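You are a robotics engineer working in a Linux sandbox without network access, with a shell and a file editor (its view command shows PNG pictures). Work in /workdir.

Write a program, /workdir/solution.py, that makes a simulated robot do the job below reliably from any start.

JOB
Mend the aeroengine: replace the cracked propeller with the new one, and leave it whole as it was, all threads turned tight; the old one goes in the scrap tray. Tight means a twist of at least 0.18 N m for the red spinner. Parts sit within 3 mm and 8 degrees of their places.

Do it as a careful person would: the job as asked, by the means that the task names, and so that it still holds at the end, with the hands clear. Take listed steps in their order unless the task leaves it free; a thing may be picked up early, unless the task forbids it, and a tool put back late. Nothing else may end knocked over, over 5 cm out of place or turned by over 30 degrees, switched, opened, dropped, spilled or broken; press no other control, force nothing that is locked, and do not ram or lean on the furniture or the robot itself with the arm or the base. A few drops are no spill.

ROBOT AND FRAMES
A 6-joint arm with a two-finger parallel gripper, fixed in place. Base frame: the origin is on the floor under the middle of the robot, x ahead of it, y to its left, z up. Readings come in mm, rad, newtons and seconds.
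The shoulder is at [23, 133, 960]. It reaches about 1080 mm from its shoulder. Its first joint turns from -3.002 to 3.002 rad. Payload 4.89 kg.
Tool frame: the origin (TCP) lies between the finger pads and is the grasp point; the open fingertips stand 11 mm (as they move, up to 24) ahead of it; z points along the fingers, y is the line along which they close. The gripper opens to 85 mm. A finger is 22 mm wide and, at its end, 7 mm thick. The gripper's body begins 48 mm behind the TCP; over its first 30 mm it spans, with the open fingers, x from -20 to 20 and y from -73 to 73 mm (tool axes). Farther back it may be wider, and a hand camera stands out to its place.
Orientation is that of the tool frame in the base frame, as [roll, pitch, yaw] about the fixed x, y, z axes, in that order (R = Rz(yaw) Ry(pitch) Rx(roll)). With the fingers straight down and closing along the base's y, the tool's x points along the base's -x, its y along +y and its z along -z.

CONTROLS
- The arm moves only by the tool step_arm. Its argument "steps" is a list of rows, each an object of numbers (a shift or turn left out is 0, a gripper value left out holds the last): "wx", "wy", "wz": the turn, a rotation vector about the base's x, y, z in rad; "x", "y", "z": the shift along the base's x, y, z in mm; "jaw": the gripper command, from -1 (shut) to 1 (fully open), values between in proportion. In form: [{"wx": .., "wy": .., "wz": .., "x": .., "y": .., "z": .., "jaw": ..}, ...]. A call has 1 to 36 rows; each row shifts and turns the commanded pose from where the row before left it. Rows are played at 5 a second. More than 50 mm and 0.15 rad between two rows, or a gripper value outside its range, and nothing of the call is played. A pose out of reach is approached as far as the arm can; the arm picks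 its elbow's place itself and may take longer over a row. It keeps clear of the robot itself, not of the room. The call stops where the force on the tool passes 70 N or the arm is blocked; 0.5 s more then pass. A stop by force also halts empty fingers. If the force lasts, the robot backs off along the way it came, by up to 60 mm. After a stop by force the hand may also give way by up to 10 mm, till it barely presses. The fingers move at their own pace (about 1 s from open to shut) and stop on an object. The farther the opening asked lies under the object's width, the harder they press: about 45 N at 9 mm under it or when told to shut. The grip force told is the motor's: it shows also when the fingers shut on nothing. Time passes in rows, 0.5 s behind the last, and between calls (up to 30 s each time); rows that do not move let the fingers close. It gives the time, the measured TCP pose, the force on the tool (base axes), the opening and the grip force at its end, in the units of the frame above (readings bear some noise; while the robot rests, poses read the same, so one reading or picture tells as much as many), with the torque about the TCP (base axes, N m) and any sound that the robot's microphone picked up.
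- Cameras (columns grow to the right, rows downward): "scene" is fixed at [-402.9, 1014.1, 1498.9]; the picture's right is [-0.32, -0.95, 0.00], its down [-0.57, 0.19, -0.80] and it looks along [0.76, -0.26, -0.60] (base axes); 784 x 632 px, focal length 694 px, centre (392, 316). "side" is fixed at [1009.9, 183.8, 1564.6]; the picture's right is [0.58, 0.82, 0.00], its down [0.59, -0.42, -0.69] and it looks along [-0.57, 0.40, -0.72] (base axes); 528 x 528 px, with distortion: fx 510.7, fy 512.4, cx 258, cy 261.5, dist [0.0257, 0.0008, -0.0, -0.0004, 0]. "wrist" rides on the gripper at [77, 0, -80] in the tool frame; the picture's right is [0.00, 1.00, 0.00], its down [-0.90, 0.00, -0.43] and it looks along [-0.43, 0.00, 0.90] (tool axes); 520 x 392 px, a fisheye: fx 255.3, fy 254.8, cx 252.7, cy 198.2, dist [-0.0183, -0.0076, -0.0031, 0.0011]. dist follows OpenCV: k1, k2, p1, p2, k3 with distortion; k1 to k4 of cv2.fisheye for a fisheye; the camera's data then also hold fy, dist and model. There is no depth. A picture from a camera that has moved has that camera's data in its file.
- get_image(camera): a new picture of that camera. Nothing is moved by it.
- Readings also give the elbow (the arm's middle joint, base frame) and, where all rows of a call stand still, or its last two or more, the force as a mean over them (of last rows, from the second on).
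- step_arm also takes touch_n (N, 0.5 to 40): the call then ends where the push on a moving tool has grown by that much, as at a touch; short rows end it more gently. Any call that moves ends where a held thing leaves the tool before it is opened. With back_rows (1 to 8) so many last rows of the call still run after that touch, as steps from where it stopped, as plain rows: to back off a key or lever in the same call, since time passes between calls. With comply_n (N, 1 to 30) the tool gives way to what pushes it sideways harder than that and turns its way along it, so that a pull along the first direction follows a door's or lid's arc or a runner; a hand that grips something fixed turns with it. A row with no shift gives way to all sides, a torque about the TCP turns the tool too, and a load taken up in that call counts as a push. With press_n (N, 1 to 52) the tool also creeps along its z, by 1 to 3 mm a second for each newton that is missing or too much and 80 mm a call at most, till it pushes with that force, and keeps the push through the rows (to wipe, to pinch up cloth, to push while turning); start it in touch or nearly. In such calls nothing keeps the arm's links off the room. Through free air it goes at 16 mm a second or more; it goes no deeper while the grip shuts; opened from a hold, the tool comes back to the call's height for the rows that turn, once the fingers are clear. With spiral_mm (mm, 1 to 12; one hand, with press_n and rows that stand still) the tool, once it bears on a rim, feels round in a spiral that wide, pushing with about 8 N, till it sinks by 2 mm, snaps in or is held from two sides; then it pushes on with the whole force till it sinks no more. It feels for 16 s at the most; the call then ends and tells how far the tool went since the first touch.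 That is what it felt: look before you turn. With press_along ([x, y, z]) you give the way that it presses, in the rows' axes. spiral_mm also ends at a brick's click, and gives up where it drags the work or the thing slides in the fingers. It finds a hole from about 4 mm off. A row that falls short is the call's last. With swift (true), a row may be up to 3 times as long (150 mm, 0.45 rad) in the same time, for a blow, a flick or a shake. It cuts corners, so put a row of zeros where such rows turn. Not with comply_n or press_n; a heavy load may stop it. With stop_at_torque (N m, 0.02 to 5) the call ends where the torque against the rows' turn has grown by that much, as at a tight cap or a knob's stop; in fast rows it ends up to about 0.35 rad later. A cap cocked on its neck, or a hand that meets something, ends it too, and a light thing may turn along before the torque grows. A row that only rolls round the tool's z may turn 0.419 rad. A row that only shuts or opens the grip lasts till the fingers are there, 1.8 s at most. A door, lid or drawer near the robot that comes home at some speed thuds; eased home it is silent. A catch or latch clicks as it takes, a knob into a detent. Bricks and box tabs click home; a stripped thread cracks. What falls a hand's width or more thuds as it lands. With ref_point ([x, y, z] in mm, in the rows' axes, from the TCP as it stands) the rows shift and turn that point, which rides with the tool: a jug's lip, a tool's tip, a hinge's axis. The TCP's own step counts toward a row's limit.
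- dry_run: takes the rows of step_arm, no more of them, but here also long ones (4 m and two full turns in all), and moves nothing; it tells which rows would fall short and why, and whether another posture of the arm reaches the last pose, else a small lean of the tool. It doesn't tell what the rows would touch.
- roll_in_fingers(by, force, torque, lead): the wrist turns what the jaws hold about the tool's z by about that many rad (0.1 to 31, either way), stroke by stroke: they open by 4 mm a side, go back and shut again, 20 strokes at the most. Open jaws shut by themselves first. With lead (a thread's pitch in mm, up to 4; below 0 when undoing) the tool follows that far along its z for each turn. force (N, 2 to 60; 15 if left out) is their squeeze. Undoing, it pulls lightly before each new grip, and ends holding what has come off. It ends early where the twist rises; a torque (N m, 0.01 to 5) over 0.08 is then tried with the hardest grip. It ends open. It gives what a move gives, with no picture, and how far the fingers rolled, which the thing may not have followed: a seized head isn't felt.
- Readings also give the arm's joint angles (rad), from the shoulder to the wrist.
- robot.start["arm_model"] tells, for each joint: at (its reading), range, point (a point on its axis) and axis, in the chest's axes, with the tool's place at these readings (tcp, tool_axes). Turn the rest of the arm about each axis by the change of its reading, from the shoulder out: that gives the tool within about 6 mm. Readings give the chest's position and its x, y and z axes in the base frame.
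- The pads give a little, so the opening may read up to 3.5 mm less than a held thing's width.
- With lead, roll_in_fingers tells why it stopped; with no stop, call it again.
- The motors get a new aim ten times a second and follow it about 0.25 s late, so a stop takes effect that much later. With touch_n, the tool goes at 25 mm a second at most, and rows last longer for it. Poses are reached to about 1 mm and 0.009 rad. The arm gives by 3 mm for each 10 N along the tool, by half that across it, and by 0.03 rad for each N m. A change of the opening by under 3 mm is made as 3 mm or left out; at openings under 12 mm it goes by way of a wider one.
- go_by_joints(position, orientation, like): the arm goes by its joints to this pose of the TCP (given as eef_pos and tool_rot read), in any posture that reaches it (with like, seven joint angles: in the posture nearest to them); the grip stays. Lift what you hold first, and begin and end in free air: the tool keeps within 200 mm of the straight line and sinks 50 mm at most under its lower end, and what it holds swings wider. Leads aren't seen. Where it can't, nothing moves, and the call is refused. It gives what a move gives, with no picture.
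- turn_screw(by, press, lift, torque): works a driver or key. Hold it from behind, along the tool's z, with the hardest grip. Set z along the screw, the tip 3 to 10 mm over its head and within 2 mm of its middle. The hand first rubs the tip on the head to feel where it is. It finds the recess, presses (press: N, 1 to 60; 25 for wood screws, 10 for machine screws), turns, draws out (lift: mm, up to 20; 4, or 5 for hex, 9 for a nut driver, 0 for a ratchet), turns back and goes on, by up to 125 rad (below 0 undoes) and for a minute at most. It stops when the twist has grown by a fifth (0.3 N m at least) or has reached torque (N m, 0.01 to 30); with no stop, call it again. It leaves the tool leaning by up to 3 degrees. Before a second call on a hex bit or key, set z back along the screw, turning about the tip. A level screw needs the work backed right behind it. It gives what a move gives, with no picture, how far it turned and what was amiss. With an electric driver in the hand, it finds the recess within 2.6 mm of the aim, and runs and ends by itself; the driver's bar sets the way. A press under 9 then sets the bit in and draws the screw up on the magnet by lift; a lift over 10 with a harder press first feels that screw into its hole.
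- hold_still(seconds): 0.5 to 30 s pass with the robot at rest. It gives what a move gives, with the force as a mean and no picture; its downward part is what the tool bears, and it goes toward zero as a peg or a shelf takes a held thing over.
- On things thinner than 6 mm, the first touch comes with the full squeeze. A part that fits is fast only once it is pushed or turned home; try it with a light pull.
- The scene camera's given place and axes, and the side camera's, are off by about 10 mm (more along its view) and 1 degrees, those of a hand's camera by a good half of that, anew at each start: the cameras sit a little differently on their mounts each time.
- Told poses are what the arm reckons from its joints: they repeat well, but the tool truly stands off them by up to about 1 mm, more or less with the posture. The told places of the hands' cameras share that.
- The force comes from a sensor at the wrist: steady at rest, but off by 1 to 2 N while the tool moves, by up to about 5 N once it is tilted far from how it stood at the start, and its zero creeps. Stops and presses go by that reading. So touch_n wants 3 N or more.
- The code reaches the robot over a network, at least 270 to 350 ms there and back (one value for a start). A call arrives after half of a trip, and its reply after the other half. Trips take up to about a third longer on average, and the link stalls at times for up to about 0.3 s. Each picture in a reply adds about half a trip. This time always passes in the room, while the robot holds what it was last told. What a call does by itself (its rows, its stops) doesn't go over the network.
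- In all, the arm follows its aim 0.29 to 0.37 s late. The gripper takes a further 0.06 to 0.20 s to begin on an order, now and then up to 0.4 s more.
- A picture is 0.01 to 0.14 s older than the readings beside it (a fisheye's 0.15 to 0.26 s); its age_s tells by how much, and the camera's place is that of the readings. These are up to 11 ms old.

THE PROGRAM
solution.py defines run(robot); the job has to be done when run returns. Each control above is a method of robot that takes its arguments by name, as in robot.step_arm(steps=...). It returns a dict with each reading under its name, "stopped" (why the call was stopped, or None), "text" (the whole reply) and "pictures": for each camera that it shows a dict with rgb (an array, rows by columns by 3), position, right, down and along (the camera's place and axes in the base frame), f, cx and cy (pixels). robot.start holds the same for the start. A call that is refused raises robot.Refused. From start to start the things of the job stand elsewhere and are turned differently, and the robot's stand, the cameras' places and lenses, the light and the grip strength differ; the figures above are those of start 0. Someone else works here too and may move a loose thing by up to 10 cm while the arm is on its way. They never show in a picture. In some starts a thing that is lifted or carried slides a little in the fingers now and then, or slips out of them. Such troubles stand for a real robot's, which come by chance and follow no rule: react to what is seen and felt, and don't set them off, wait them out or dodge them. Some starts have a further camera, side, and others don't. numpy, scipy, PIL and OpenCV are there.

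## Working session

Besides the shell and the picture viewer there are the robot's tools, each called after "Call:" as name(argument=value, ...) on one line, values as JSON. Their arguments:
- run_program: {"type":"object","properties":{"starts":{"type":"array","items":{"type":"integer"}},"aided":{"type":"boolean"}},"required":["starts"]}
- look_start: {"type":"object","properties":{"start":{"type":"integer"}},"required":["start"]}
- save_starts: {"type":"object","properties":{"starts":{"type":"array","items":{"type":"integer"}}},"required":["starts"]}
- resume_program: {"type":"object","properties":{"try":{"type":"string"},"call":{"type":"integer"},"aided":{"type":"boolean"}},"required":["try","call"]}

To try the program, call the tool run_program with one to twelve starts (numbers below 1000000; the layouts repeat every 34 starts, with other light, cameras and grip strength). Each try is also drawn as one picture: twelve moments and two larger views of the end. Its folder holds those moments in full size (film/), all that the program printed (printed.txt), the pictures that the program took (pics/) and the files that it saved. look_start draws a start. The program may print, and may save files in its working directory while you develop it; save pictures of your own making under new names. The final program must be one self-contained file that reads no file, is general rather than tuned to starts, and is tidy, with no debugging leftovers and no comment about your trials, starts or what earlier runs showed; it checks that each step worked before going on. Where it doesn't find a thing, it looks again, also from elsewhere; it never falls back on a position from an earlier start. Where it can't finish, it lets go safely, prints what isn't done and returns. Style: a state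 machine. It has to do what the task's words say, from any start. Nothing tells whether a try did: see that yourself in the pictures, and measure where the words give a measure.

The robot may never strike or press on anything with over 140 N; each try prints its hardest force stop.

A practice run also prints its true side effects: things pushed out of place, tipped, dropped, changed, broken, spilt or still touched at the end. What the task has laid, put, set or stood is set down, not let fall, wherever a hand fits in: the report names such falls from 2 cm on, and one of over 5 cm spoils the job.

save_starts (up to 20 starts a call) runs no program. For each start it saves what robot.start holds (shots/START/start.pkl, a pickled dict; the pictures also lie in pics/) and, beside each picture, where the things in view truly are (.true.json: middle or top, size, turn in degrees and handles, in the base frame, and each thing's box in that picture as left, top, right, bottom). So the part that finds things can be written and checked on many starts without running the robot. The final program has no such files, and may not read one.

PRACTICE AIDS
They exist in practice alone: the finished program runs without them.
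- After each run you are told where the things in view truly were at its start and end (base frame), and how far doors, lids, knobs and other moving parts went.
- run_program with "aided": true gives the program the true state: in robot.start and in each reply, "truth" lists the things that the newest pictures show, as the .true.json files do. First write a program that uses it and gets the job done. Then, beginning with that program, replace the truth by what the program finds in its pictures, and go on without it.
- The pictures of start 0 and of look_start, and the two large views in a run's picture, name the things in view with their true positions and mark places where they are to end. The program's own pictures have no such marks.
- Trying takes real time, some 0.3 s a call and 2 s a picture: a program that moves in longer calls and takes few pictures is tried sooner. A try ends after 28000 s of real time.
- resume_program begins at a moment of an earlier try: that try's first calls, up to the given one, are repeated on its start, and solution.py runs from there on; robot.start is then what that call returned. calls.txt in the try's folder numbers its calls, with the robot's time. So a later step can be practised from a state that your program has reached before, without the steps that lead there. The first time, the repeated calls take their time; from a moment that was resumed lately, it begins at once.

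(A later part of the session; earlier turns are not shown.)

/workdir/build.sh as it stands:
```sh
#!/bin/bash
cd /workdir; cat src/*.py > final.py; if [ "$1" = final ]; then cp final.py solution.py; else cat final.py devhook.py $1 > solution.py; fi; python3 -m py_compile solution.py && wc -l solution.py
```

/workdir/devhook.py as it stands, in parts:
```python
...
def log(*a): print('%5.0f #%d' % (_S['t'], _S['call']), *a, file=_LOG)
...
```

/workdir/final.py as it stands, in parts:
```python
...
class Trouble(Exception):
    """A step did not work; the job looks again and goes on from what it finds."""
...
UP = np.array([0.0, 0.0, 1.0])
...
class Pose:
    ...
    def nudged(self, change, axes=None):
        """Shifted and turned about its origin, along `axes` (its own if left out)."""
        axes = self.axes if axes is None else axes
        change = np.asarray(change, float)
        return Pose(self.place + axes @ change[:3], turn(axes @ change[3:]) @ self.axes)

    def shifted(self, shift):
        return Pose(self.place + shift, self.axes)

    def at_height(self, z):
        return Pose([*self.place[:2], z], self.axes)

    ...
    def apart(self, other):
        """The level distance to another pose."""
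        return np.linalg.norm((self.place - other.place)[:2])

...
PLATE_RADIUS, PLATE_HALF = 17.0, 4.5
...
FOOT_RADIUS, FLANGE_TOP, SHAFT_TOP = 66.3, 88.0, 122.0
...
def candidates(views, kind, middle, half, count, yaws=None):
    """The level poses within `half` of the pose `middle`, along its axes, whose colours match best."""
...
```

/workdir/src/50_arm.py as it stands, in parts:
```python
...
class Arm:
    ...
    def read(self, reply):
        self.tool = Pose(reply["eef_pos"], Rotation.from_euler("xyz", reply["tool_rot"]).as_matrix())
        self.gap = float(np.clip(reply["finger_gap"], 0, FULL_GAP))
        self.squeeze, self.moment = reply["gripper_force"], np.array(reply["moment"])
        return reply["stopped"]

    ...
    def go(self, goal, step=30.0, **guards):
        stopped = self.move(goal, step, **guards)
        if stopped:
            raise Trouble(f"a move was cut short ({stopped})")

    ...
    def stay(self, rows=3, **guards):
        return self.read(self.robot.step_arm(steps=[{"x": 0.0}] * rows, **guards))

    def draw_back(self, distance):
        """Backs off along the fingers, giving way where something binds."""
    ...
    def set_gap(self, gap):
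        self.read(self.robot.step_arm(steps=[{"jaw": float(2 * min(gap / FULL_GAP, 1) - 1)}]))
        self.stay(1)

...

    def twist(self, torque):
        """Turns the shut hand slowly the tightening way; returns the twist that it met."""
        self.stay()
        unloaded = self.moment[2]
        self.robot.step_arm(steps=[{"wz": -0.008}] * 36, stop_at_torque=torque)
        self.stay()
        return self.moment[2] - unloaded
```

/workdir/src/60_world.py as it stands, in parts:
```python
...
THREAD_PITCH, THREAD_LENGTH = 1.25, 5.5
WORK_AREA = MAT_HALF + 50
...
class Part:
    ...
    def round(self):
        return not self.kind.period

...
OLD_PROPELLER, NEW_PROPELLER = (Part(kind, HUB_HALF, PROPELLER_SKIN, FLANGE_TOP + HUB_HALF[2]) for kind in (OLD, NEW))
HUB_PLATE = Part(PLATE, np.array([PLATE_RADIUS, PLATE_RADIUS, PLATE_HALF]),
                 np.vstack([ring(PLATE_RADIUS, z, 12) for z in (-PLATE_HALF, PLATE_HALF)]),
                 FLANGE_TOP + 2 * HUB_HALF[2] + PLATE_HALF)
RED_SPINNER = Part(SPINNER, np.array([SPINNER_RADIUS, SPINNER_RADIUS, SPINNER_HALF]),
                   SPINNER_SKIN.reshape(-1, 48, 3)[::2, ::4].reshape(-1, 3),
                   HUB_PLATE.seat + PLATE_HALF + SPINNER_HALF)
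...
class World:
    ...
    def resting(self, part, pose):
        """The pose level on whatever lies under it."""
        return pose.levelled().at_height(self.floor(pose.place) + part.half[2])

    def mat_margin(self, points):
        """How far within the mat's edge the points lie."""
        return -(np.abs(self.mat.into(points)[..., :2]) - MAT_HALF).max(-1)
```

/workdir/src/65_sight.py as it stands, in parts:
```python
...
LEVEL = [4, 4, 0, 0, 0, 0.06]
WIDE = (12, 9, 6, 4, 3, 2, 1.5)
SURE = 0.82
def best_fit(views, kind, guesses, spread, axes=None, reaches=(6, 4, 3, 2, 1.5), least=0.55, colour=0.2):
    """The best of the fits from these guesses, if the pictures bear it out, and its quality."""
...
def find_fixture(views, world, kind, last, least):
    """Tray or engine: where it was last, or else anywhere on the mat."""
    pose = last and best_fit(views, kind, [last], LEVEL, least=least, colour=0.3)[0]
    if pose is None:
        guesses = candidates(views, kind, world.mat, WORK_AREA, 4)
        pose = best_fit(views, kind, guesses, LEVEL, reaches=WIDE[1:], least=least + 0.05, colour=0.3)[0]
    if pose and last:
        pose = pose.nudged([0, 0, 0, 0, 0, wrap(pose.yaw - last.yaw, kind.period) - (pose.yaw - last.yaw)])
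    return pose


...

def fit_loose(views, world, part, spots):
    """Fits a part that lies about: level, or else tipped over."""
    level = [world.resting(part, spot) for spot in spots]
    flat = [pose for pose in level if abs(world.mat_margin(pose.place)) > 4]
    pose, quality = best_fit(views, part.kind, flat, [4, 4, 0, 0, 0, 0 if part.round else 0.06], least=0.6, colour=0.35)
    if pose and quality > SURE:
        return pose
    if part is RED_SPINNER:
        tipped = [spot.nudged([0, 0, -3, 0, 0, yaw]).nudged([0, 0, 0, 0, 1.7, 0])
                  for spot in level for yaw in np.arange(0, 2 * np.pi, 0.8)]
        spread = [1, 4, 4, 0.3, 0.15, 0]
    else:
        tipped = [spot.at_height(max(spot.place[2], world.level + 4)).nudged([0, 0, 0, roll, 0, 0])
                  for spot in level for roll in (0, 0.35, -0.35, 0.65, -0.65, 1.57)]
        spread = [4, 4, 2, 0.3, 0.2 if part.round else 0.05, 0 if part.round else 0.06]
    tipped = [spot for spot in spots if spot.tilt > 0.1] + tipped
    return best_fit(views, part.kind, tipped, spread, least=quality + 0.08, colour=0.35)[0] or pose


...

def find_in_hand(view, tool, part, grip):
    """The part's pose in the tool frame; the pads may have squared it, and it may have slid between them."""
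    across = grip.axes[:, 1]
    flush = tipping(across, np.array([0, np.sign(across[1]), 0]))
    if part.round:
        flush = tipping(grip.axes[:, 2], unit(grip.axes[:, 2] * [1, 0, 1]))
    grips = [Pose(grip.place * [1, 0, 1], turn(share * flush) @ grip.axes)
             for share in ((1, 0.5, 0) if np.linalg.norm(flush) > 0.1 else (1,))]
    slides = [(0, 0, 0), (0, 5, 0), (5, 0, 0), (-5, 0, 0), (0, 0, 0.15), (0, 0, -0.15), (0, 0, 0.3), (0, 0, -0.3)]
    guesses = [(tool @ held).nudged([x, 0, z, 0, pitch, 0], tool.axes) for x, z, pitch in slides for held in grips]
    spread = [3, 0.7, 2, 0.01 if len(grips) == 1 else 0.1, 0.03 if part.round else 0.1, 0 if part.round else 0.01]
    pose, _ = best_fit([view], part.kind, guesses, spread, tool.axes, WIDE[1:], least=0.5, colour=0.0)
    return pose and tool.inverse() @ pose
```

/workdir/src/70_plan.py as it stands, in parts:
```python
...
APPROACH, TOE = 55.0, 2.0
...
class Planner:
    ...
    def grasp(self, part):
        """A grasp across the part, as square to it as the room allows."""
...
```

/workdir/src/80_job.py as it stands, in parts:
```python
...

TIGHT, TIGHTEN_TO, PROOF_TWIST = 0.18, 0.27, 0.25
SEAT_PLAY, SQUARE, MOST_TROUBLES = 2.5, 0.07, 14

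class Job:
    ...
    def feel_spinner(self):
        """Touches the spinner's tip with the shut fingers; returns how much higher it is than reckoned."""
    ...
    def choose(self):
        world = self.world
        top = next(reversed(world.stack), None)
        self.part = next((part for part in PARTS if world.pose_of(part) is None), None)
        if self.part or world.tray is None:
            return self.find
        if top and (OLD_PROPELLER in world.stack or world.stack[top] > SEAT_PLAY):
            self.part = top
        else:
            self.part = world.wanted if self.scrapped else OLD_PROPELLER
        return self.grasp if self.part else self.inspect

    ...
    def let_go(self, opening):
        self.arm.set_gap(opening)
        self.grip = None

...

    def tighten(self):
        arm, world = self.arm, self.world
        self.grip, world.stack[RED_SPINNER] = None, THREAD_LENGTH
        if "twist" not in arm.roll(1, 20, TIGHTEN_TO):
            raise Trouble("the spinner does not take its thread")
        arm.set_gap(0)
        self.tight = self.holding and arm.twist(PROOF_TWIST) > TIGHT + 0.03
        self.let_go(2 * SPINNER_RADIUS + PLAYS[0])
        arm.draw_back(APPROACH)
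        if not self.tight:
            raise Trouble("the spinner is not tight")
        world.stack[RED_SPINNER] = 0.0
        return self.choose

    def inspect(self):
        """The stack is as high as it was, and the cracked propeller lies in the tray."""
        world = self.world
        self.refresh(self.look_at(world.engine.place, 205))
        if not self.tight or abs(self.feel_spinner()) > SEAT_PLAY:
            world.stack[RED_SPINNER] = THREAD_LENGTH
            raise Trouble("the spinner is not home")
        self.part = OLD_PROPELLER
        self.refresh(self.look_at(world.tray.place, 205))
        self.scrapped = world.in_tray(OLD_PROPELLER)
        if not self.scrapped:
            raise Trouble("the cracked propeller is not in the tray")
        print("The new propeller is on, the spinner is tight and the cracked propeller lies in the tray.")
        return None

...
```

```bash
cd /workdir && awk 'NR>28' runs/013_start0/log.txt | grep -v 'find_fixture\|  pic\|step_arm {}' | cut -c1-210 | head -110
```

```text
   52 #25    find_loose new propeller [325. 160.] -> P[413.1 788.3 796. ][ 0.   0.  12.9] q0.93 (0.6s)
   52 #25 == choose
   52 #25 == grasp
   52 #25    grasp spinner -> S(P[577.  694.6 926.4][-180.     0.  -143.9] o48)  (0.0s)
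   58 #29    find_loose new propeller -> P[413.  788.4 796. ][ 0.   0.  12.9] q0.95 (0.0s)
   58 #29    grasp spinner -> S(P[577.1 694.6 926.4][-180.     0.  -143.9] o48)  (0.0s)
   64 #31      step_arm {'touch_n': 6} [576.6 694.1 926.5] gap 48.3 0.0 F [0.1, 0.7, 0.4] Mz -0.01  
  135 #32      roll_in_fingers {'by': -31, 'force': 30, 'torque': 0.4, 'lead': -1.25} [577.7 694.7 930.3] gap 44.1 0.0 F [0.5, 0.2, 0.1] Mz 0.0 -15.359 
  197 #33      roll_in_fingers {'by': -31, 'force': 30, 'torque': 0.4, 'lead': -1.25} [577.  694.4 938.1] gap 29.7 44.7 F [0.3, 0.0, -0.1] Mz -0.02 -12.566 it has come off its thread and is still held
  202 #36      step_arm {'touch_n': 7} [576.9 694.5 992.6] gap 29.7 44.8 F [0.5, 0.3, -0.2] Mz 0.0  
  202 #37       TRUTH red spinner [577. 694. 983.] 138.0 1
  202 #37    find_in_hand P[575.8 694.6 992.5][179.9   0.5  16.1] spinner P[-0.7  0.2  8.8][-179.8    0.  -126.3] -> P[ 1.8 -0.   8.3][ 179.7   -0.2 -126.3] q0.94 (0.0s)
  202 #37 == set_down
  202 #37    parking spinner P[ 1.8 -0.   8.3][ 179.7   -0.2 -126.3] -> S(P[671.5 571.7 815.1][180.    0.3  16.1] o49)  (0.4s)
  206 #39       TRUTH red spinner [673. 572. 861.] 138.0 1
  206 #39    find_in_hand P[671.5 571.6 870.7][179.9   0.5  16.1] spinner P[ 1.8 -0.   8.3][ 179.7   -0.2 -126.3] -> P[ 1.8 -0.1  8.3][ 179.6   -0.2 -126.3] q0.97 (0.0s)
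  206 #39    parking spinner P[ 1.8 -0.1  8.3][ 179.6   -0.2 -126.3] -> S(P[671.5 571.6 815.1][179.9   0.5  16.1] o49)  (0.3s)
  215 #43      step_arm {'touch_n': 5} [671.7 572.  822. ] gap 29.7 44.8 F [0.5, 0.5, 0.3] Mz 0.01  
  217 #44      step_arm {'touch_n': 4.0} [671.8 571.9 816.9] gap 29.7 44.9 F [0.4, 0.6, 0.4] Mz 0.02  stopped in row 5: the force on the tool changed by as much as was aske
  223 #47      step_arm {'touch_n': 7} [671.8 571.9 872.1] gap 49.2 0.1 F [1.0, -0.3, -0.9] Mz -0.01  
  223 #48       TRUTH red spinner [672. 572. 807.] 138.0 0
  223 #48    find_loose spinner -> P[671.6 572.1 806.7][  0.    0.  142.4] q0.95 (0.0s)
  223 #48 == choose
  223 #48 == grasp
  223 #48    grasp hub plate -> S(P[576.  695.6 916. ][-180.     0.  -144.1] o52)  (0.0s)
  232 #52    find_loose new propeller -> P[413.1 788.4 796. ][ 0.   0.  12.9] q0.97 (0.0s)
  232 #52    find_loose spinner -> P[673.1 571.9 806.7][  0.    0.  142.4] q0.97 (0.0s)
  232 #52    grasp hub plate -> S(P[577.  694.8 916. ][-180.     0.  -143.9] o52)  (0.0s)
  240 #56      step_arm {'touch_n': 6} [577.4 694.8 915.1] gap 49.2 0.1 F [0.6, 0.4, 0.2] Mz 0.02  
  247 #59      step_arm {'touch_n': 7} [577.5 694.8 970.5] gap 33.9 44.9 F [0.9, 0.3, -0.5] Mz 0.0  
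  247 #60       TRUTH hub plate [577. 695. 950.] -18.0 0
  247 #60    find_in_hand P[577.7 695.4 970.2][ 179.8    0.1 -144. ] hub plate P[ 0.4  0.2 19.6][ 179.8    0.1 -126. ] -> P[ 0.6 -0.  19.1][-179.6    0.3 -126. ] q0.87 (0.0s)
  247 #60 == set_down
  247 #60    parking hub plate P[ 0.6 -0.  19.1][-179.6    0.3 -126. ] -> S(P[728.6 575.1 812.6][ 180.    -0.4 -144. ] o53)  (0.4s)
  254 #64       TRUTH hub plate [729. 576. 848.] -19.0 1
  254 #64    find_in_hand P[729.1 576.2 867.8][ 180.    -0.6 -144.4] hub plate P[ 0.6 -0.  19.1][-179.6    0.3 -126. ] -> P[ 0.7 -0.  19. ][-179.6    0.3 -126. ] q0.99 (0.0s)
  254 #64    find_loose spinner -> P[671.1 572.2 806.7][  0.    0.  142.4] q0.95 (0.0s)
  254 #64    parking hub plate P[ 0.7 -0.  19. ][-179.6    0.3 -126. ] -> S(P[728.7 575.2 812.5][ 180.    -0.5 -144.4] o53)  (0.3s)
  262 #68      step_arm {'touch_n': 5} [729.  575.  819.3] gap 33.9 44.9 F [0.8, -0.3, -0.1] Mz 0.01  
  264 #69      step_arm {'touch_n': 4.0} [729.3 574.7 813.5] gap 33.9 45.1 F [0.5, 0.5, 0.8] Mz 0.01  stopped in row 5: the force on the tool changed by as much as was aske
  270 #72      step_arm {'touch_n': 7} [729.3 574.8 868.7] gap 52.8 0.1 F [0.8, 0.8, -0.5] Mz 0.0  
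  270 #73       TRUTH hub plate [729. 575. 793.] -19.0 0
  270 #73    find_loose spinner -> P[671.6 572.3 806.7][  0.    0.  142.4] q0.88 (0.0s)
  270 #73    find_loose hub plate -> P[728.9 574.7 793.5][  0.   -0.  -18.4] q1.00 (0.0s)
  270 #73 == choose
  270 #73 == grasp
  270 #73    grasp cracked propeller -> S(P[577.  694.8 902.6][180.    0.  162.1] o44)  (0.0s)
  279 #79    find_loose spinner -> None q0.71 q0.88 q0.50 q0.34 q0.51 q0.73 q0.84 q0.71 (0.1s)
  279 #79    find_loose hub plate -> P[539.2 626.6 794.6][ 81.4  -0.  -44.7] q0.33 q0.33 q0.00 q0.33 q0.00 q0.33 q0.00 q0.55 (0.1s)
  279 #79    grasp cracked propeller -> S(P[577.1 694.8 902.6][180.    0.  162.1] o44)  (0.0s)
  283 #80      step_arm {'touch_n': 6} [576.8 695.  902.3] gap 43.5 0.0 F [0.2, 0.2, 0.9] Mz 0.02  
  290 #83      step_arm {'touch_n': 7} [577.  695.  957.6] gap 26.1 45.0 F [0.6, 0.7, 0.0] Mz 0.01  
  290 #84       TRUTH cracked propeller [578. 694. 939.] -18.0 0
  290 #84    find_in_hand P[577.2 694.7 957.7][-179.9    0.3  161.9] cracked propeller P[-0.3 -0.1 18.3][-179.8   -0.2  179.8] -> P[ 0.4 -0.1 17.6][-179.9    0.3  180. ] q0.85 (0.0s)
  290 #84 == set_down
  290 #84    scrapping cracked propeller P[ 0.4 -0.1 17.6][-179.9    0.3  180. ] -> S(P[797.8 508.6 817.7][-179.9   -0.3 -134.3] o45)  (0.0s)
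  294 #86       TRUTH cracked propeller [798. 510. 854.] 46.0 1
  294 #86    find_in_hand P[797.6 509.9 872.4][ 179.9   -0.4 -134.2] cracked propeller P[ 0.4 -0.1 17.6][-179.9    0.3  180. ] -> P[ 0.4 -0.  17.6][180.    0.  179.9] q0.82 q0.73 q0.82 (0.0s)
  294 #86    find_loose spinner -> P[670.9 572.8 806.7][  0.    0.  142.4] q1.00 (0.0s)
  294 #86    scrapping cracked propeller P[ 0.4 -0.  17.6][180.    0.  179.9] -> S(P[796.8 508.8 817.7][ 180.    -0.  -134.6] o45)  (0.0s)
  302 #90      step_arm {'touch_n': 5} [796.5 509.  824.4] gap 26.1 45.1 F [0.3, 0.0, 0.1] Mz 0.01  
  304 #91      step_arm {'touch_n': 4.0} [796.5 508.8 818.4] gap 26.1 44.0 F [-0.2, 0.2, 0.4] Mz 0.01  stopped in row 6: the force on the tool changed by as much as was aske
  311 #94      step_arm {'touch_n': 7} [796.6 508.9 873.6] gap 45.6 0.1 F [0.8, 0.3, -0.7] Mz 0.0  
  311 #95       TRUTH cracked propeller [797. 509. 800.] 46.0 0
  311 #95    find_loose spinner -> P[670.8 573.1 806.7][  0.    0.  142.4] q1.00 (0.0s)
  311 #95    find_loose cracked propeller -> P[796.9 509.5 800. ][-0.   0.  45.7] q0.80 q0.78 q0.77 q0.78 q0.32 q0.32 q0.29 (0.1s)
  311 #95 == choose
  311 #95 == grasp
  311 #95    grasp new propeller -> S(P[413.1 788.4 814.6][-180.     0.  -167.1] o44)  (0.0s)
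  319 #99    find_loose new propeller -> P[413.7 788.7 796. ][ 0.   0.  12.9] q0.85 (0.0s)
  319 #99    find_loose hub plate -> None q0.20 q0.26 q0.20 q0.38 q0.33 q0.32 q0.26 q0.41 (0.2s)
  319 #99    grasp new propeller -> S(P[413.7 788.7 814.6][ 180.     0.  -167.1] o44)  (0.0s)
  328 #103      step_arm {'touch_n': 6} [414.3 789.1 814.7] gap 45.3 0.0 F [0.2, 0.3, 0.9] Mz 0.01  
  335 #106      step_arm {'touch_n': 7} [414.1 789.1 869.5] gap 26.1 44.9 F [1.1, 0.6, -0.3] Mz -0.01  
  335 #107       TRUTH new propeller [414. 789. 851.] -167.0 0
  335 #107    find_in_hand P[414.8 789.  869.5][ 179.8    0.1 -167.5] new propeller P[ 0.7 -0.3 18.7][ 179.9   -0.1 -179.9] -> P[ 1.8 -0.  17.9][-180.     0.6  179.9] q0.85 (0.0s)
  335 #107 == mount
  335 #107    mounting new propeller P[ 1.8 -0.  17.9][-180.     0.6  179.9] -> S(P[579.  694.2 901.9][-180.    -0.6  162. ] o44)  (0.0s)
  341 #111       TRUTH new propeller [578. 694. 932.] 162.0 1
  341 #111    find_in_hand P[579.4 693.7 950.2][179.9  -0.4 162.1] new propeller P[ 1.8 -0.  17.9][-180.     0.6  179.9] -> P[ 1.8 -0.1 17.7][-180.     0.6  179.9] q0.85 (0.0s)
  341 #111    find_loose spinner -> P[673.4 570.9 806.7][  0.    0.  142.4] q0.95 (0.0s)
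  341 #111    find_loose hub plate -> P[538.9 626.6 793.6][ 83.5  -0.5 -52.8] q0.56 q0.72 q0.56 q0.56 q0.57 q0.59 q0.64 q0.73 (0.0s)
  341 #111    mounting new propeller P[ 1.8 -0.1 17.7][-180.     0.6  179.9] -> S(P[579.3 694.1 901.7][-180.    -0.6  162. ] o44)  (0.0s)
  349 #115      step_arm {'touch_n': 4.0} [579.2 694.2 935.8] gap 26.1 44.5 F [0.0, 1.0, 0.1] Mz 0.0  stopped in row 10: the force on the tool changed by as much as was ask
  355 #116      step_arm {'press_n': 8, 'spiral_mm': 4} [578.  694.7 902.6] gap 26.1 44.8 F [0.9, 0.7, 1.7] Mz 0.0  stopped in row 3: it sank and bears again, or is held from two sides; 
  362 #119      step_arm {'touch_n': 7} [578.1 694.8 957.4] gap 44.4 0.0 F [0.4, -0.1, -0.2] Mz 0.01  
  362 #119 == choose
  362 #119 == grasp
  362 #119    grasp hub plate -> None  (0.0s)
  362 #119   !! grasp the hand has no room for the hub plate
  362 #119 == recover
  370 #123      step_arm {'touch_n': 7} [ 578.1  695.  1012.8] gap 44.4 0.0 F [0.5, 0.3, 0.1] Mz 0.01  
  373 #125       TRUTH new propeller [577. 695. 884.] 162.0 0
  373 #125    find_loose spinner -> P[673.4 572.1 806.7][  0.    0.  142.4] q0.95 (0.0s)
  373 #125    find_loose hub plate -> P[729.9 574.6 793.5][  0.    0.  -44.3] q0.30 q0.48 q0.27 q0.34 q0.27 q0.33 q0.30 q0.50 (0.1s)
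  373 #125 == choose
  373 #125 == grasp
  373 #125    grasp hub plate -> S(P[729.9 574.6 814. ][ 180.     0.  -152.3] o52)  (0.0s)
  382 #131    find_loose spinner -> P[671.6 572.2 806.7][  0.    0.  142.4] q0.97 (0.0s)
  382 #131    find_loose hub plate -> P[729.1 574.8 793.5][  0.    0.  -44.3] q1.00 (0.0s)
  382 #131    find_loose cracked propeller -> P[797.4 509.2 800. ][-0.   0.  45.8] q0.81 q0.82 q0.81 q0.83 q0.40 q0.42 q0.40 (0.1s)
  382 #131    grasp hub plate -> S(P[729.1 574.8 814. ][ 180.     0.  -152.3] o52)  (0.0s)
  390 #135      step_arm {'touch_n': 6} [728.8 574.2 814. ] gap 52.5 0.0 F [0.6, 1.1, 0.5] Mz 0.0  
  397 #138      step_arm {'touch_n': 7} [728.9 574.8 869. ] gap 33.6 44.2 F [0.6, -0.1, -0.2] Mz -0.01  
  397 #139       TRUTH hub plate [729. 575. 848.] -18.0 0
  397 #139    find_in_hand P[729.1 575.2 868.8][-179.9    0.  -152.3] hub plate P[-0.5  0.4 20.5][-179.9   -0.2 -107.9] -> P[ 0.1 -0.1 20.1][-179.6    0.2 -107.9] q1.00 (0.0s)
  397 #139 == mount
  397 #139    mounting hub plate P[ 0.1 -0.1 20.1][-179.6    0.2 -107.9] -> S(P[577.3 695.  915.7][ 180.    -0.5 -125.9] o52)  (0.0s)
  403 #143       TRUTH hub plate [578. 696. 929.] 8.0 1
  403 #143    find_in_hand P[577.6 696.2 950.1][ 179.9   -0.8 -125.8] hub plate P[ 0.1 -0.1 20.1][-179.6    0.2 -107.9] -> P[ 0.1 -0.  20.1][-179.5    0.2 -107.9] q0.98 (0.0s)
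```

```bash
cd /workdir && awk 'NR>28' runs/013_start0/log.txt | grep -v 'find_fixture\|  pic\|find_loose' | cut -c1-190 | grep -n -A14 '== tighten' | head -50; grep -n 'stop_at_torque' -A3 runs/013_start0/log.txt | cut -c1-200| head -12; grep -n -i 'torque' runs/013_start0/calls.txt | sed -n 3,6p | cut -c1-300
```

```text
124:  457 #170 == tighten
125-  522 #171      roll_in_fingers {'by': 31, 'force': 20, 'torque': 0.27, 'lead': 1.25} [577.6 694.1 929. ] gap 43.5 0.0 F [0.2, 0.7, 0.4] Mz -0.01 18.151 
126-  570 #172      roll_in_fingers {'by': 31, 'force': 20, 'torque': 0.27, 'lead': 1.25} [577.9 694.7 928.3] gap 43.2 0.1 F [0.3, 0.5, 0.6] Mz 0.02 7.138 the twist at the wrist rose to the torq
127-  572 #173      step_arm {} [577.9 694.7 928.4] gap 29.7 44.5 F [0.1, 1.0, 0.5] Mz 0.02  
128-  577 #176      step_arm {'stop_at_torque': 0.25} [577.9 694.7 928.4] gap 29.1 44.4 F [0.7, 0.9, 0.7] Mz -0.02  stopped in row 3: the torque grew by the amount asked; the commanded p
129-  580 #178      step_arm {} [577.8 694.8 928.4] gap 48.3 0.1 F [0.5, 0.5, 0.7] Mz 0.0  
130-  585 #180      step_arm {'touch_n': 7} [577.5 694.2 983.4] gap 48.3 0.0 F [0.8, 0.4, 0.9] Mz 0.0  
131-  585 #180   !! tighten the spinner is not tight
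132-  585 #180 == recover
133-  588 #182      step_arm {} [577.6 694.2 983.3] gap 48.3 0.0 F [1.1, 0.9, 0.4] Mz 0.01  
134-  592 #185       TRUTH red spinner [578. 694. 918.] 128.0 0
135-  592 #185 == choose
136-  592 #185 == grasp
137-  592 #185    grasp spinner -> S(P[576.9 694.7 931.9][-180.     0.  -127.4] o48)  (0.0s)
138-  594 #187    grasp spinner -> S(P[576.7 694.7 931.9][-180.     0.  -127.4] o48)  (0.0s)
--
152:  755 #203 == tighten
153-  820 #204      roll_in_fingers {'by': 31, 'force': 20, 'torque': 0.27, 'lead': 1.25} [577.6 695.2 933.2] gap 43.5 0.1 F [0.5, 0.3, 0.5] Mz 0.01 18.5 
154-  867 #205      roll_in_fingers {'by': 31, 'force': 20, 'torque': 0.27, 'lead': 1.25} [577.4 695.  932.6] gap 43.2 0.1 F [0.7, 0.7, 0.7] Mz 0.01 6.685 the twist at the wrist rose to the torq
155-  868 #206      step_arm {} [577.4 695.1 932.8] gap 28.8 44.5 F [0.9, 0.5, 1.1] Mz 0.0  
156-  873 #209      step_arm {'stop_at_torque': 0.25} [577.3 695.  932.8] gap 28.8 44.9 F [1.0, 0.1, 0.5] Mz -0.05  stopped in row 3: the torque grew by the amount asked; the commanded p
157-  876 #211      step_arm {} [577.4 695.1 932.8] gap 48.3 0.0 F [0.9, 0.2, 0.3] Mz 0.01  
158-  881 #213      step_arm {'touch_n': 7} [577.4 694.9 987.7] gap 48.3 0.0 F [0.8, 0.1, 0.3] Mz 0.02  
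159-  881 #213   !! tighten the spinner is not tight
160-  881 #213 == recover
161-  885 #215      step_arm {} [577.4 694.9 987.7] gap 48.3 0.0 F [0.6, 0.3, 0.5] Mz 0.0  
162-  888 #218       TRUTH red spinner [577. 695. 918.] 98.0 0
163-  888 #218 == choose
164-  888 #218 == grasp
165-  888 #218    grasp spinner -> S(P[577.2 695.4 931.9][-180.     0.  -127.7] o48)  (0.0s)
166-  890 #220    grasp spinner -> S(P[577.  695.4 931.9][-180.     0.  -127.7] o48)  (0.0s)
--
180: 1049 #235 == tighten
181- 1116 #236      roll_in_fingers {'by': 31, 'force': 20, 'torque': 0.27, 'lead': 1.25} [577.4 695.8 937. ] gap 44.7 0.1 F [0.9, 0.5, 0.7] Mz 0.01 18.5 
182- 1163 #237      roll_in_fingers {'by': 31, 'force': 20, 'torque': 0.27, 'lead': 1.25} [577.3 695.3 935.3] gap 44.7 0.0 F [0.3, 0.1, 0.2] Mz 0.02 6.685 the twist at the wrist rose to the torq
183- 1165 #238      step_arm {} [577.3 695.3 935.4] gap 30.0 44.6 F [0.5, 0.1, 1.1] Mz 0.05  
184- 1169 #241      step_arm {'stop_at_torque': 0.25} [577.3 695.3 935.4] gap 30.0 45.0 F [0.7, -0.3, 0.7] Mz -0.08  stopped in row 4: the torque grew by the amount asked; the commanded p
185- 1172 #243      step_arm {} [577.4 695.3 935.4] gap 48.0 0.0 F [1.2, 1.0, 0.8] Mz 0.02  
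186- 1177 #245      step_arm {'touch_n': 7} [577.2 695.6 990.2] gap 48.0 0.0 F [0.8, 0.5, 0.4] Mz 0.01  
187- 1177 #245   !! tighten the spinner is not tight
188- 1177 #245 == recover
189- 1181 #247      step_arm {} [577.2 695.6 990.3] gap 48.0 0.0 F [0.7, 0.5, 0.3] Mz 0.02  
190- 1184 #250       TRUTH red spinner [577. 695. 918.] 86.0 0
191- 1184 #250 == choose
192- 1184 #250 == grasp
193- 1184 #250    grasp spinner -> S(P[576.7 695.5 931.9][-180.     0.  -127.6] o48)  (0.0s)
194- 1186 #252    grasp spinner -> S(P[576.3 695.7 931.9][ 180.     0.  -138.3] o48)  (0.0s)
--
209: 1348 #269 == tighten
210- 1414 #270      roll_in_fingers {'by': 31, 'force': 20, 'torque': 0.27, 'lead': 1.25} [576.9 695.5 935.1] gap 44.7 0.0 F [0.5, 0.4, 0.2] Mz 0.02 18.326 
223:  577 #176      step_arm {'stop_at_torque': 0.25} [577.9 694.7 928.4] gap 29.1 44.4 F [0.7, 0.9, 0.7] Mz -0.02  stopped in row 3: the torque grew by the amount asked; the commanded p
224-  580 #178      step_arm {} [577.8 694.8 928.4] gap 48.3 0.1 F [0.5, 0.5, 0.7] Mz 0.0  
225-  585 #180      step_arm {'touch_n': 7} [577.5 694.2 983.4] gap 48.3 0.0 F [0.8, 0.4, 0.9] Mz 0.0  
226-  585 #180   !! tighten the spinner is not tight
--
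258:  873 #209      step_arm {'stop_at_torque': 0.25} [577.3 695.  932.8] gap 28.8 44.9 F [1.0, 0.1, 0.5] Mz -0.05  stopped in row 3: the torque grew by the amount asked; the commanded p
259-  876 #211      step_arm {} [577.4 695.1 932.8] gap 48.3 0.0 F [0.9, 0.2, 0.3] Mz 0.01  
260-  881 #213      step_arm {'touch_n': 7} [577.4 694.9 987.7] gap 48.3 0.0 F [0.8, 0.1, 0.3] Mz 0.02  
261-  881 #213   !! tighten the spinner is not tight
--
293: 1169 #241      step_arm {'stop_at_torque': 0.25} [577.3 695.3 935.4] gap 30.0 45.0 F [0.7, -0.3, 0.7] Mz -0.08  stopped in row 4: the torque grew by the amount asked; the commanded p
294- 1172 #243      step_arm {} [577.4 695.3 935.4] gap 48.0 0.0 F [1.2, 1.0, 0.8] Mz 0.02  
```

```bash
cd /workdir && grep 'find_fixture engine\|== tighten\|roll_in' runs/013_start0/log.txt | sed 's/engine P.*-> //' | cut -c1-110 | awk '/roll_in/{print $1,$2,$3,$5; next} /find_fix/{l=$0; if (p!=$0) print; p=$0; next} {print}' | sed -n '1,48p' | cut -c1-100 | grep -v tighten | awk '{printf "%s | ", $0} END{print ""}' | sed 's/find_fixture//g; s/  */ /g; s/(0\.[0-9]s)//g; s/ 0\. 0\.//g'
```

```text
 9 #4 engine None 0.40 -> P[580.7 702.9 793. ][ -31.1] q0.79 q0.14 q0. | 30 #12 P[583.1 700.3 793. ][ -31.1] q0.77  | 52 #25 P[577. 694.6 789. ][ -30.8] q0.71  | 58 #29 P[577.1 694.6 789. ][ -30.8] q0.75  | 135 #32 roll_in_fingers -31, | 197 #33 roll_in_fingers -31, | 206 #39 P[575.7 695.8 789. ][ -30.9] q0.62  | 223 #48 P[576. 695.6 789. ][ -31.] q0.67  | 232 #52 P[577. 694.8 789. ][ -30.8] q0.73  | 279 #79 P[577.1 694.8 789. ][ -30.8] q0.74  | 319 #99 None q0.44 q0.13 q0.14 q0.09 q0.09  | 341 #111 P[577.3 694.7 789. ][ -30.7] q0.63  | 373 #125 P[577.2 694.7 789. ][ -30.9] q0.77  | 403 #143 P[577.2 694.8 789. ][ -30.8] q0.64  | 428 #155 P[576.4 694.9 789. ][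 -30.8] q0.62  | 448 #166 P[577.1 694.9 789. ][ -30.8] q0.66  | 522 #171 roll_in_fingers 31, | 570 #172 roll_in_fingers 31, | 592 #185 P[576.9 694.7 789. ][ -32.3] q0.76  | 594 #187 P[576.7 694.7 789. ][ -32.3] q0.74  | 673 #192 roll_in_fingers -31, | 735 #193 roll_in_fingers -31, | 746 #199 P[577.2 694.7 789. ][ -32.3] q0.71  | 820 #204 roll_in_fingers 31, | 867 #205 roll_in_fingers 31, | 888 #218 P[577.2 695.4 789. ][ -32.6] q0.49  | 890 #220 P[577. 695.4 789. ][ -32.6] q0.46  | 968 #225 roll_in_fingers -31, | 1031 #226 roll_in_fingers -31, | 1042 #232 P[576.9 695.6 789. ][ -32.5] q0.50  | 1116 #236 roll_in_fingers 31, | 1163 #237 roll_in_fingers 31, | 1184 #250 P[576.7 695.5 789. ][ -32.5] q0.45  | 1186 #252 P[576.3 695.7 789. ][ -43.2] q0.45 q0.76 q0.17 q0.20 q0.15 (0. | 1188 #254 P[576.4 695.6 789. ][ -43.1] q0.74  | 1267 #259 roll_in_fingers -31, | 1330 #260 roll_in_fingers -31, | 1341 #266 P[576.6 695.7 789. ][ -43.2] q0.71  | 1414 #270 roll_in_fingers 31, | 1461 #271 roll_in_fingers 31, | 1482 #284 P[576. 695.6 789. ][ -43.5] q0.80  | 1485 #286 P[576.1 695.6 789. ][ -43.5] q0.77  | 1561 #290 roll_in_fingers -31, | 1625 #291 roll_in_fingers -31, | 
```

```bash
cd /workdir && cat > x1.py <<'E'

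def run(robot):
    def show(n,o): print(n, round(o['t']), np.array(o['eef_pos']), 'yaw %.3f'%o['tool_rot'][2], 'gap', o['finger_gap'], 'Mz', o['moment'][2], o.get('fingers rolled',''), str(o['stopped'])[:60], o.get('sound',''))
    for _ in range(3):
        o=robot.roll_in_fingers(by=31,force=10,torque=0.06,lead=1.25); show('roll',o)
        if o['stopped']: break
    show('shut',robot.step_arm(steps=[{'jaw':-1}]))
    show('stay',robot.step_arm(steps=[{'x':0}]*3))
    for i in range(14):
        o=robot.step_arm(steps=[{'wz':-0.005}]*2+[{'x':0}]*3); show('tw',o)
        if abs(o['moment'][2])>0.3: break
    show('open',robot.step_arm(steps=[{'jaw':0.2}]))
    robot.step_arm(steps=[{'z':20}]*3)
E
./build.sh x1.py; sed -n '168,173p' runs/013_start0/calls.txt | cut -c1-150
```

```text
1476 solution.py
168 451.9 s step_arm
169 453.3 s step_arm
170 456.8 s step_arm
171 522.4 s roll_in_fingers
172 570.4 s roll_in_fingers
173 572.5 s step_arm
```

Call:
resume_program(try="013_start0", call=170, aided=true)

```text
start 0: the program ran to its end; ended at 613 s after 20 calls; force stops 0; side effects: none; picture: runs/014_start0/film.png
truly, at the start (base frame, mm): model aeroengine middle [578.0, 696.0, 850.0], turned -18.0 degrees; new propeller middle [414.0, 789.0, 796.0], turned -167.0 degrees; hub plate middle [578.0, 694.0, 895.0], turned -18.0 degrees; red spinner middle [578.0, 694.0, 918.0], turned -18.0 degrees; cracked propeller middle [578.0, 694.0, 884.0], turned -18.0 degrees; scrap tray top [795.0, 507.0, 793.0], turned -45.0 degrees
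truly, at the end (base frame, mm): model aeroengine middle [578.0, 696.0, 850.0], turned -18.0 degrees; new propeller middle [577.0, 695.0, 884.0], turned 162.0 degrees; hub plate middle [577.0, 694.0, 895.0], turned 8.0 degrees; red spinner middle [578.0, 694.0, 918.0], turned 132.0 degrees; cracked propeller middle [797.0, 509.0, 800.0], turned 46.0 degrees; scrap tray top [795.0, 507.0, 793.0], turned -45.0 degrees; teal project board middle [638.0, 662.0, 784.0], turned -45.0 degrees; timer dial middle [643.0, 948.0, 828.0], turned to 0.0 degrees (shut 0.0, open 355.0); steel parts dish middle [742.0, 877.0, 801.0], turned -45.0 degrees; kitchen timer middle [643.0, 948.0, 797.0], turned -45.0 degrees; pencil middle [831.0, 795.0, 784.0], turned 43.0 degrees; scrap tray middle [795.0, 507.0, 801.0], turned -45.0 degrees; black computer mouse middle [600.0, 1068.0, 801.0], turned -42.0 degrees; right mouse button middle [630.0, 1075.0, 810.0], turned to -0.0 degrees (shut 0.0, open 2.0); left mouse button middle [603.0, 1098.0, 810.0], turned to -0.0 degrees (shut 0.0, open 2.0)
truly, parts that move: timer dial turns from 0 (shut) to 355 (open) degrees: 0 at the start, 0 to 0 on the way, 0 at the end; right mouse button turns from 0 (shut) to 2 (open) degrees: -0 at the start, -0 to -0 on the way, -0 at the end; left mouse button turns from 0 (shut) to 2 (open) degrees: -0 at the start, -0 to -0 on the way, -0 at the end
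roll 525 [577.6 694.3 928.9] yaw 1.314 gap 43.5 Mz 0.01 18.151 None 
roll 578 [577.4 694.2 928.8] yaw -1.544 gap 43.5 Mz 0.01 6.772 the twist at the wrist rose to the torque asked for 
shut 580 [577.5 694.2 928.9] yaw -1.544 gap 30.0 Mz 0.02  None 
stay 582 [577.5 694.2 928.9] yaw -1.544 gap 30.0 Mz 0.02  None 
tw 583 [577.5 694.2 928.9] yaw -1.551 gap 30.0 Mz 0.11  None 
tw 585 [577.4 694.2 928.9] yaw -1.562 gap 30.0 Mz 0.1  None 
tw 588 [577.4 694.2 928.9] yaw -1.571 gap 30.0 Mz 0.14  None 
tw 589 [577.4 694.2 928.9] yaw -1.580 gap 30.0 Mz 0.11  None 
tw 592 [577.4 694.2 928.9] yaw -1.592 gap 30.0 Mz 0.13  None 
tw 594 [577.4 694.2 928.9] yaw -1.601 gap 30.0 Mz 0.13  None 
tw 596 [577.4 694.2 928.9] yaw -1.609 gap 30.0 Mz 0.12  None 
tw 598 [577.4 694.2 928.9] yaw -1.621 gap 30.0 Mz 0.14  None 
tw 600 [577.4 694.2 928.9] yaw -1.630 gap 30.0 Mz 0.14  None 
tw 602 [577.4 694.2 928.9] yaw -1.646 gap 30.0 Mz 0.15  None 
tw 604 [577.4 694.3 928.9] yaw -1.653 gap 30.0 Mz 0.17  None 
tw 606 [577.3 694.3 928.9] yaw -1.658 gap 30.0 Mz 0.13  None 
tw 608 [577.3 694.3 928.8] yaw -1.674 gap 30.0 Mz 0.16  None 
tw 610 [577.4 694.3 928.8] yaw -1.679 gap 30.0 Mz 0.17  None 
open 611 [577.4 694.3 928.8] yaw -1.689 gap 50.7 Mz 0.01  None
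```

```bash
cd /workdir && cat > ed.py <<'E'
import glob
def path(f): return glob.glob('/workdir/src/'+f+'*')[0]
def sub(f,a,b):
    f=path(f); s=open(f).read(); assert s.count(a)==1,(f,a,s.count(a)); open(f,'w').write(s.replace(a,b))
def between(f,a,b,new):
    """replace from the start of a up to (not including) b"""
    f=path(f); s=open(f).read(); assert s.count(a)==1,(f,a,s.count(a)); i=s.index(a); j=s.index(b,i+len(a)) if b else len(s); open(f,'w').write(s[:i]+new+s[j:])
E
python3 - <<'E'
from ed import *
between('50_arm','    def twist(',None,'''    def twist(self, torque):
        """Turns the shut hand the tightening way, bit by bit; tells whether the twist rose to this torque."""
        self.stay(5)
        unloaded = self.moment[2]
        for _ in range(20):
            stopped = self.read(self.robot.step_arm(steps=[{"wz": -0.01}] * 6 + [{"x": 0.0}] * 5, stop_at_torque=torque))
            if stopped or self.moment[2] - unloaded > torque:
                return not stopped or "torque grew" in stopped
        return False


''')
between('65_sight','    pose = last and best_fit(views, kind, [last]','    if pose and last:','''    pose, quality = best_fit(views, kind, [last] if last else [], LEVEL, least=least, colour=0.3)
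    if quality < 0.6:
        guesses = candidates(views, kind, world.mat, WORK_AREA, 4)
        pose = best_fit(views, kind, guesses, LEVEL, reaches=WIDE[1:], least=quality + 0.05, colour=0.3)[0] or pose
''')
between('65_sight','def fit_loose(','def find_in_hand','''def fit_loose(views, world, part, spots, least):
    """Fits a part that lies about: level, or else tipped over."""
    level = [world.resting(part, spot) for spot in spots]
    flat = [pose for pose in level if abs(world.mat_margin(pose.place)) > 4]
    pose, quality = best_fit(views, part.kind, flat, [4, 4, 0, 0, 0, 0 if part.round else 0.06], least=least, colour=0.35)
    if pose and quality > SURE:
        return pose
    tipped = [spot for spot in spots if spot.tilt > 0.1]
    if part is RED_SPINNER:
        spread = [1, 4, 4, 0.3, 0.15, 0]
        tipped += [spot.nudged([0, 0, -3, 0, 0, yaw]).nudged([0, 0, 0, 0, 1.7, 0])
                   for spot in level for yaw in np.arange(0, 2 * np.pi, 0.8)]
    elif part is HUB_PLATE:
        spread = [4, 4, 2, 0.2, 0.2, 0]
        tipped = [spot.at_height(world.level) for spot in level if abs(world.mat_margin(spot.place)) < PLATE_RADIUS]
    else:
        spread = [4, 4, 2, 0.3, 0.05, 0.06]
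        tipped += [spot.at_height(max(spot.place[2], world.level + 4)).nudged([0, 0, 0, roll, 0, 0])
                   for spot in level for roll in (0, 0.35, -0.35, 0.65, -0.65, 1.57)]
    return best_fit(views, part.kind, tipped, spread, least=quality + (0.08 if pose else 0), colour=0.35)[0] or pose


def find_loose(views, world, part, area=WORK_AREA):
    """A loose part: where it was last, or else anywhere in the area round the mat's middle."""
    last = world.loose.get(part)
    pose = last and fit_loose(views, world, part, [last], 0.62)
    if pose is None:
        yaws = [last.yaw - world.mat.yaw] if last and part.round else None
        spots = candidates(views, part.kind, world.mat.shifted(part.half[2] * UP), area, 4, yaws)
        pose = fit_loose(views, world, part, [spot for spot in spots if spot.apart(world.engine) > FOOT_RADIUS], 0.72)
    return pose


''')
sub('65_sight','[(0, 0, 0), (0, 5, 0), (5, 0, 0), (-5, 0, 0), (0, 0, 0.15), (0, 0, -0.15), (0, 0, 0.3), (0, 0, -0.3)]','[(0, 0, 0), *np.vstack([np.eye(3), -np.eye(3)]) * (5, 5, 0.15), (0, 0, 0.3), (0, 0, -0.3)]')
between('80_job','    def tighten(self)','    def inspect','''    def tighten(self):
        """Runs the spinner down with a light grip, then turns it tight with the wrist."""
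        arm, world = self.arm, self.world
        self.grip, world.stack[RED_SPINNER] = None, 0.0
        for _ in range(3):
            if "twist" not in arm.roll(1, 10, 0.06):
                break
            station = self.plan.grasp(RED_SPINNER)
            arm.go(station.tool, 14, touch_n=6)
            arm.set_gap(0)
            self.tight = self.holding and arm.twist(TIGHT_TWIST)
            self.let_go(station.opening)
            if self.tight:
                arm.draw_back(APPROACH)
                return self.choose
        raise Trouble("the spinner does not get tight")

''')
sub('80_job','TIGHT, TIGHTEN_TO, PROOF_TWIST = 0.18, 0.27, 0.25\n','TIGHT_TWIST = 0.28\n')
sub('80_job','''        if not self.tight or abs(self.feel_spinner()) > SEAT_PLAY:
            world.stack[RED_SPINNER] = THREAD_LENGTH
''','''        if abs(self.feel_spinner()) > SEAT_PLAY:
            self.tight = False
''')
sub('80_job','''        if top and (OLD_PROPELLER in world.stack or world.stack[top] > SEAT_PLAY):
''','''        unseated = top and (not self.tight if top is RED_SPINNER else world.stack[top] > SEAT_PLAY)
        if OLD_PROPELLER in world.stack or unseated:
''')
E
./build.sh
cat > lg.sh <<'E'
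#!/bin/bash
# lg.sh RUN [pattern to drop]
grep -v "find_fixture\|  pic\|step_arm {} \|== choose\|spot_mat\|fit_mat${2:+\\|$2}" /workdir/runs/$1*/log.txt | sed 's/  */ /g; s/stopped in row [0-9]*: //; s/the force on the tool changed.*/TOUCH/; s/(0\.[0-9]s)//; s/step_arm //; s/F \[[^]]*\] Mz [-0-9.]*//; s/\[ /[/g' | cut -c1-200
E
chmod +x lg.sh
```

```text
1474 solution.py
```

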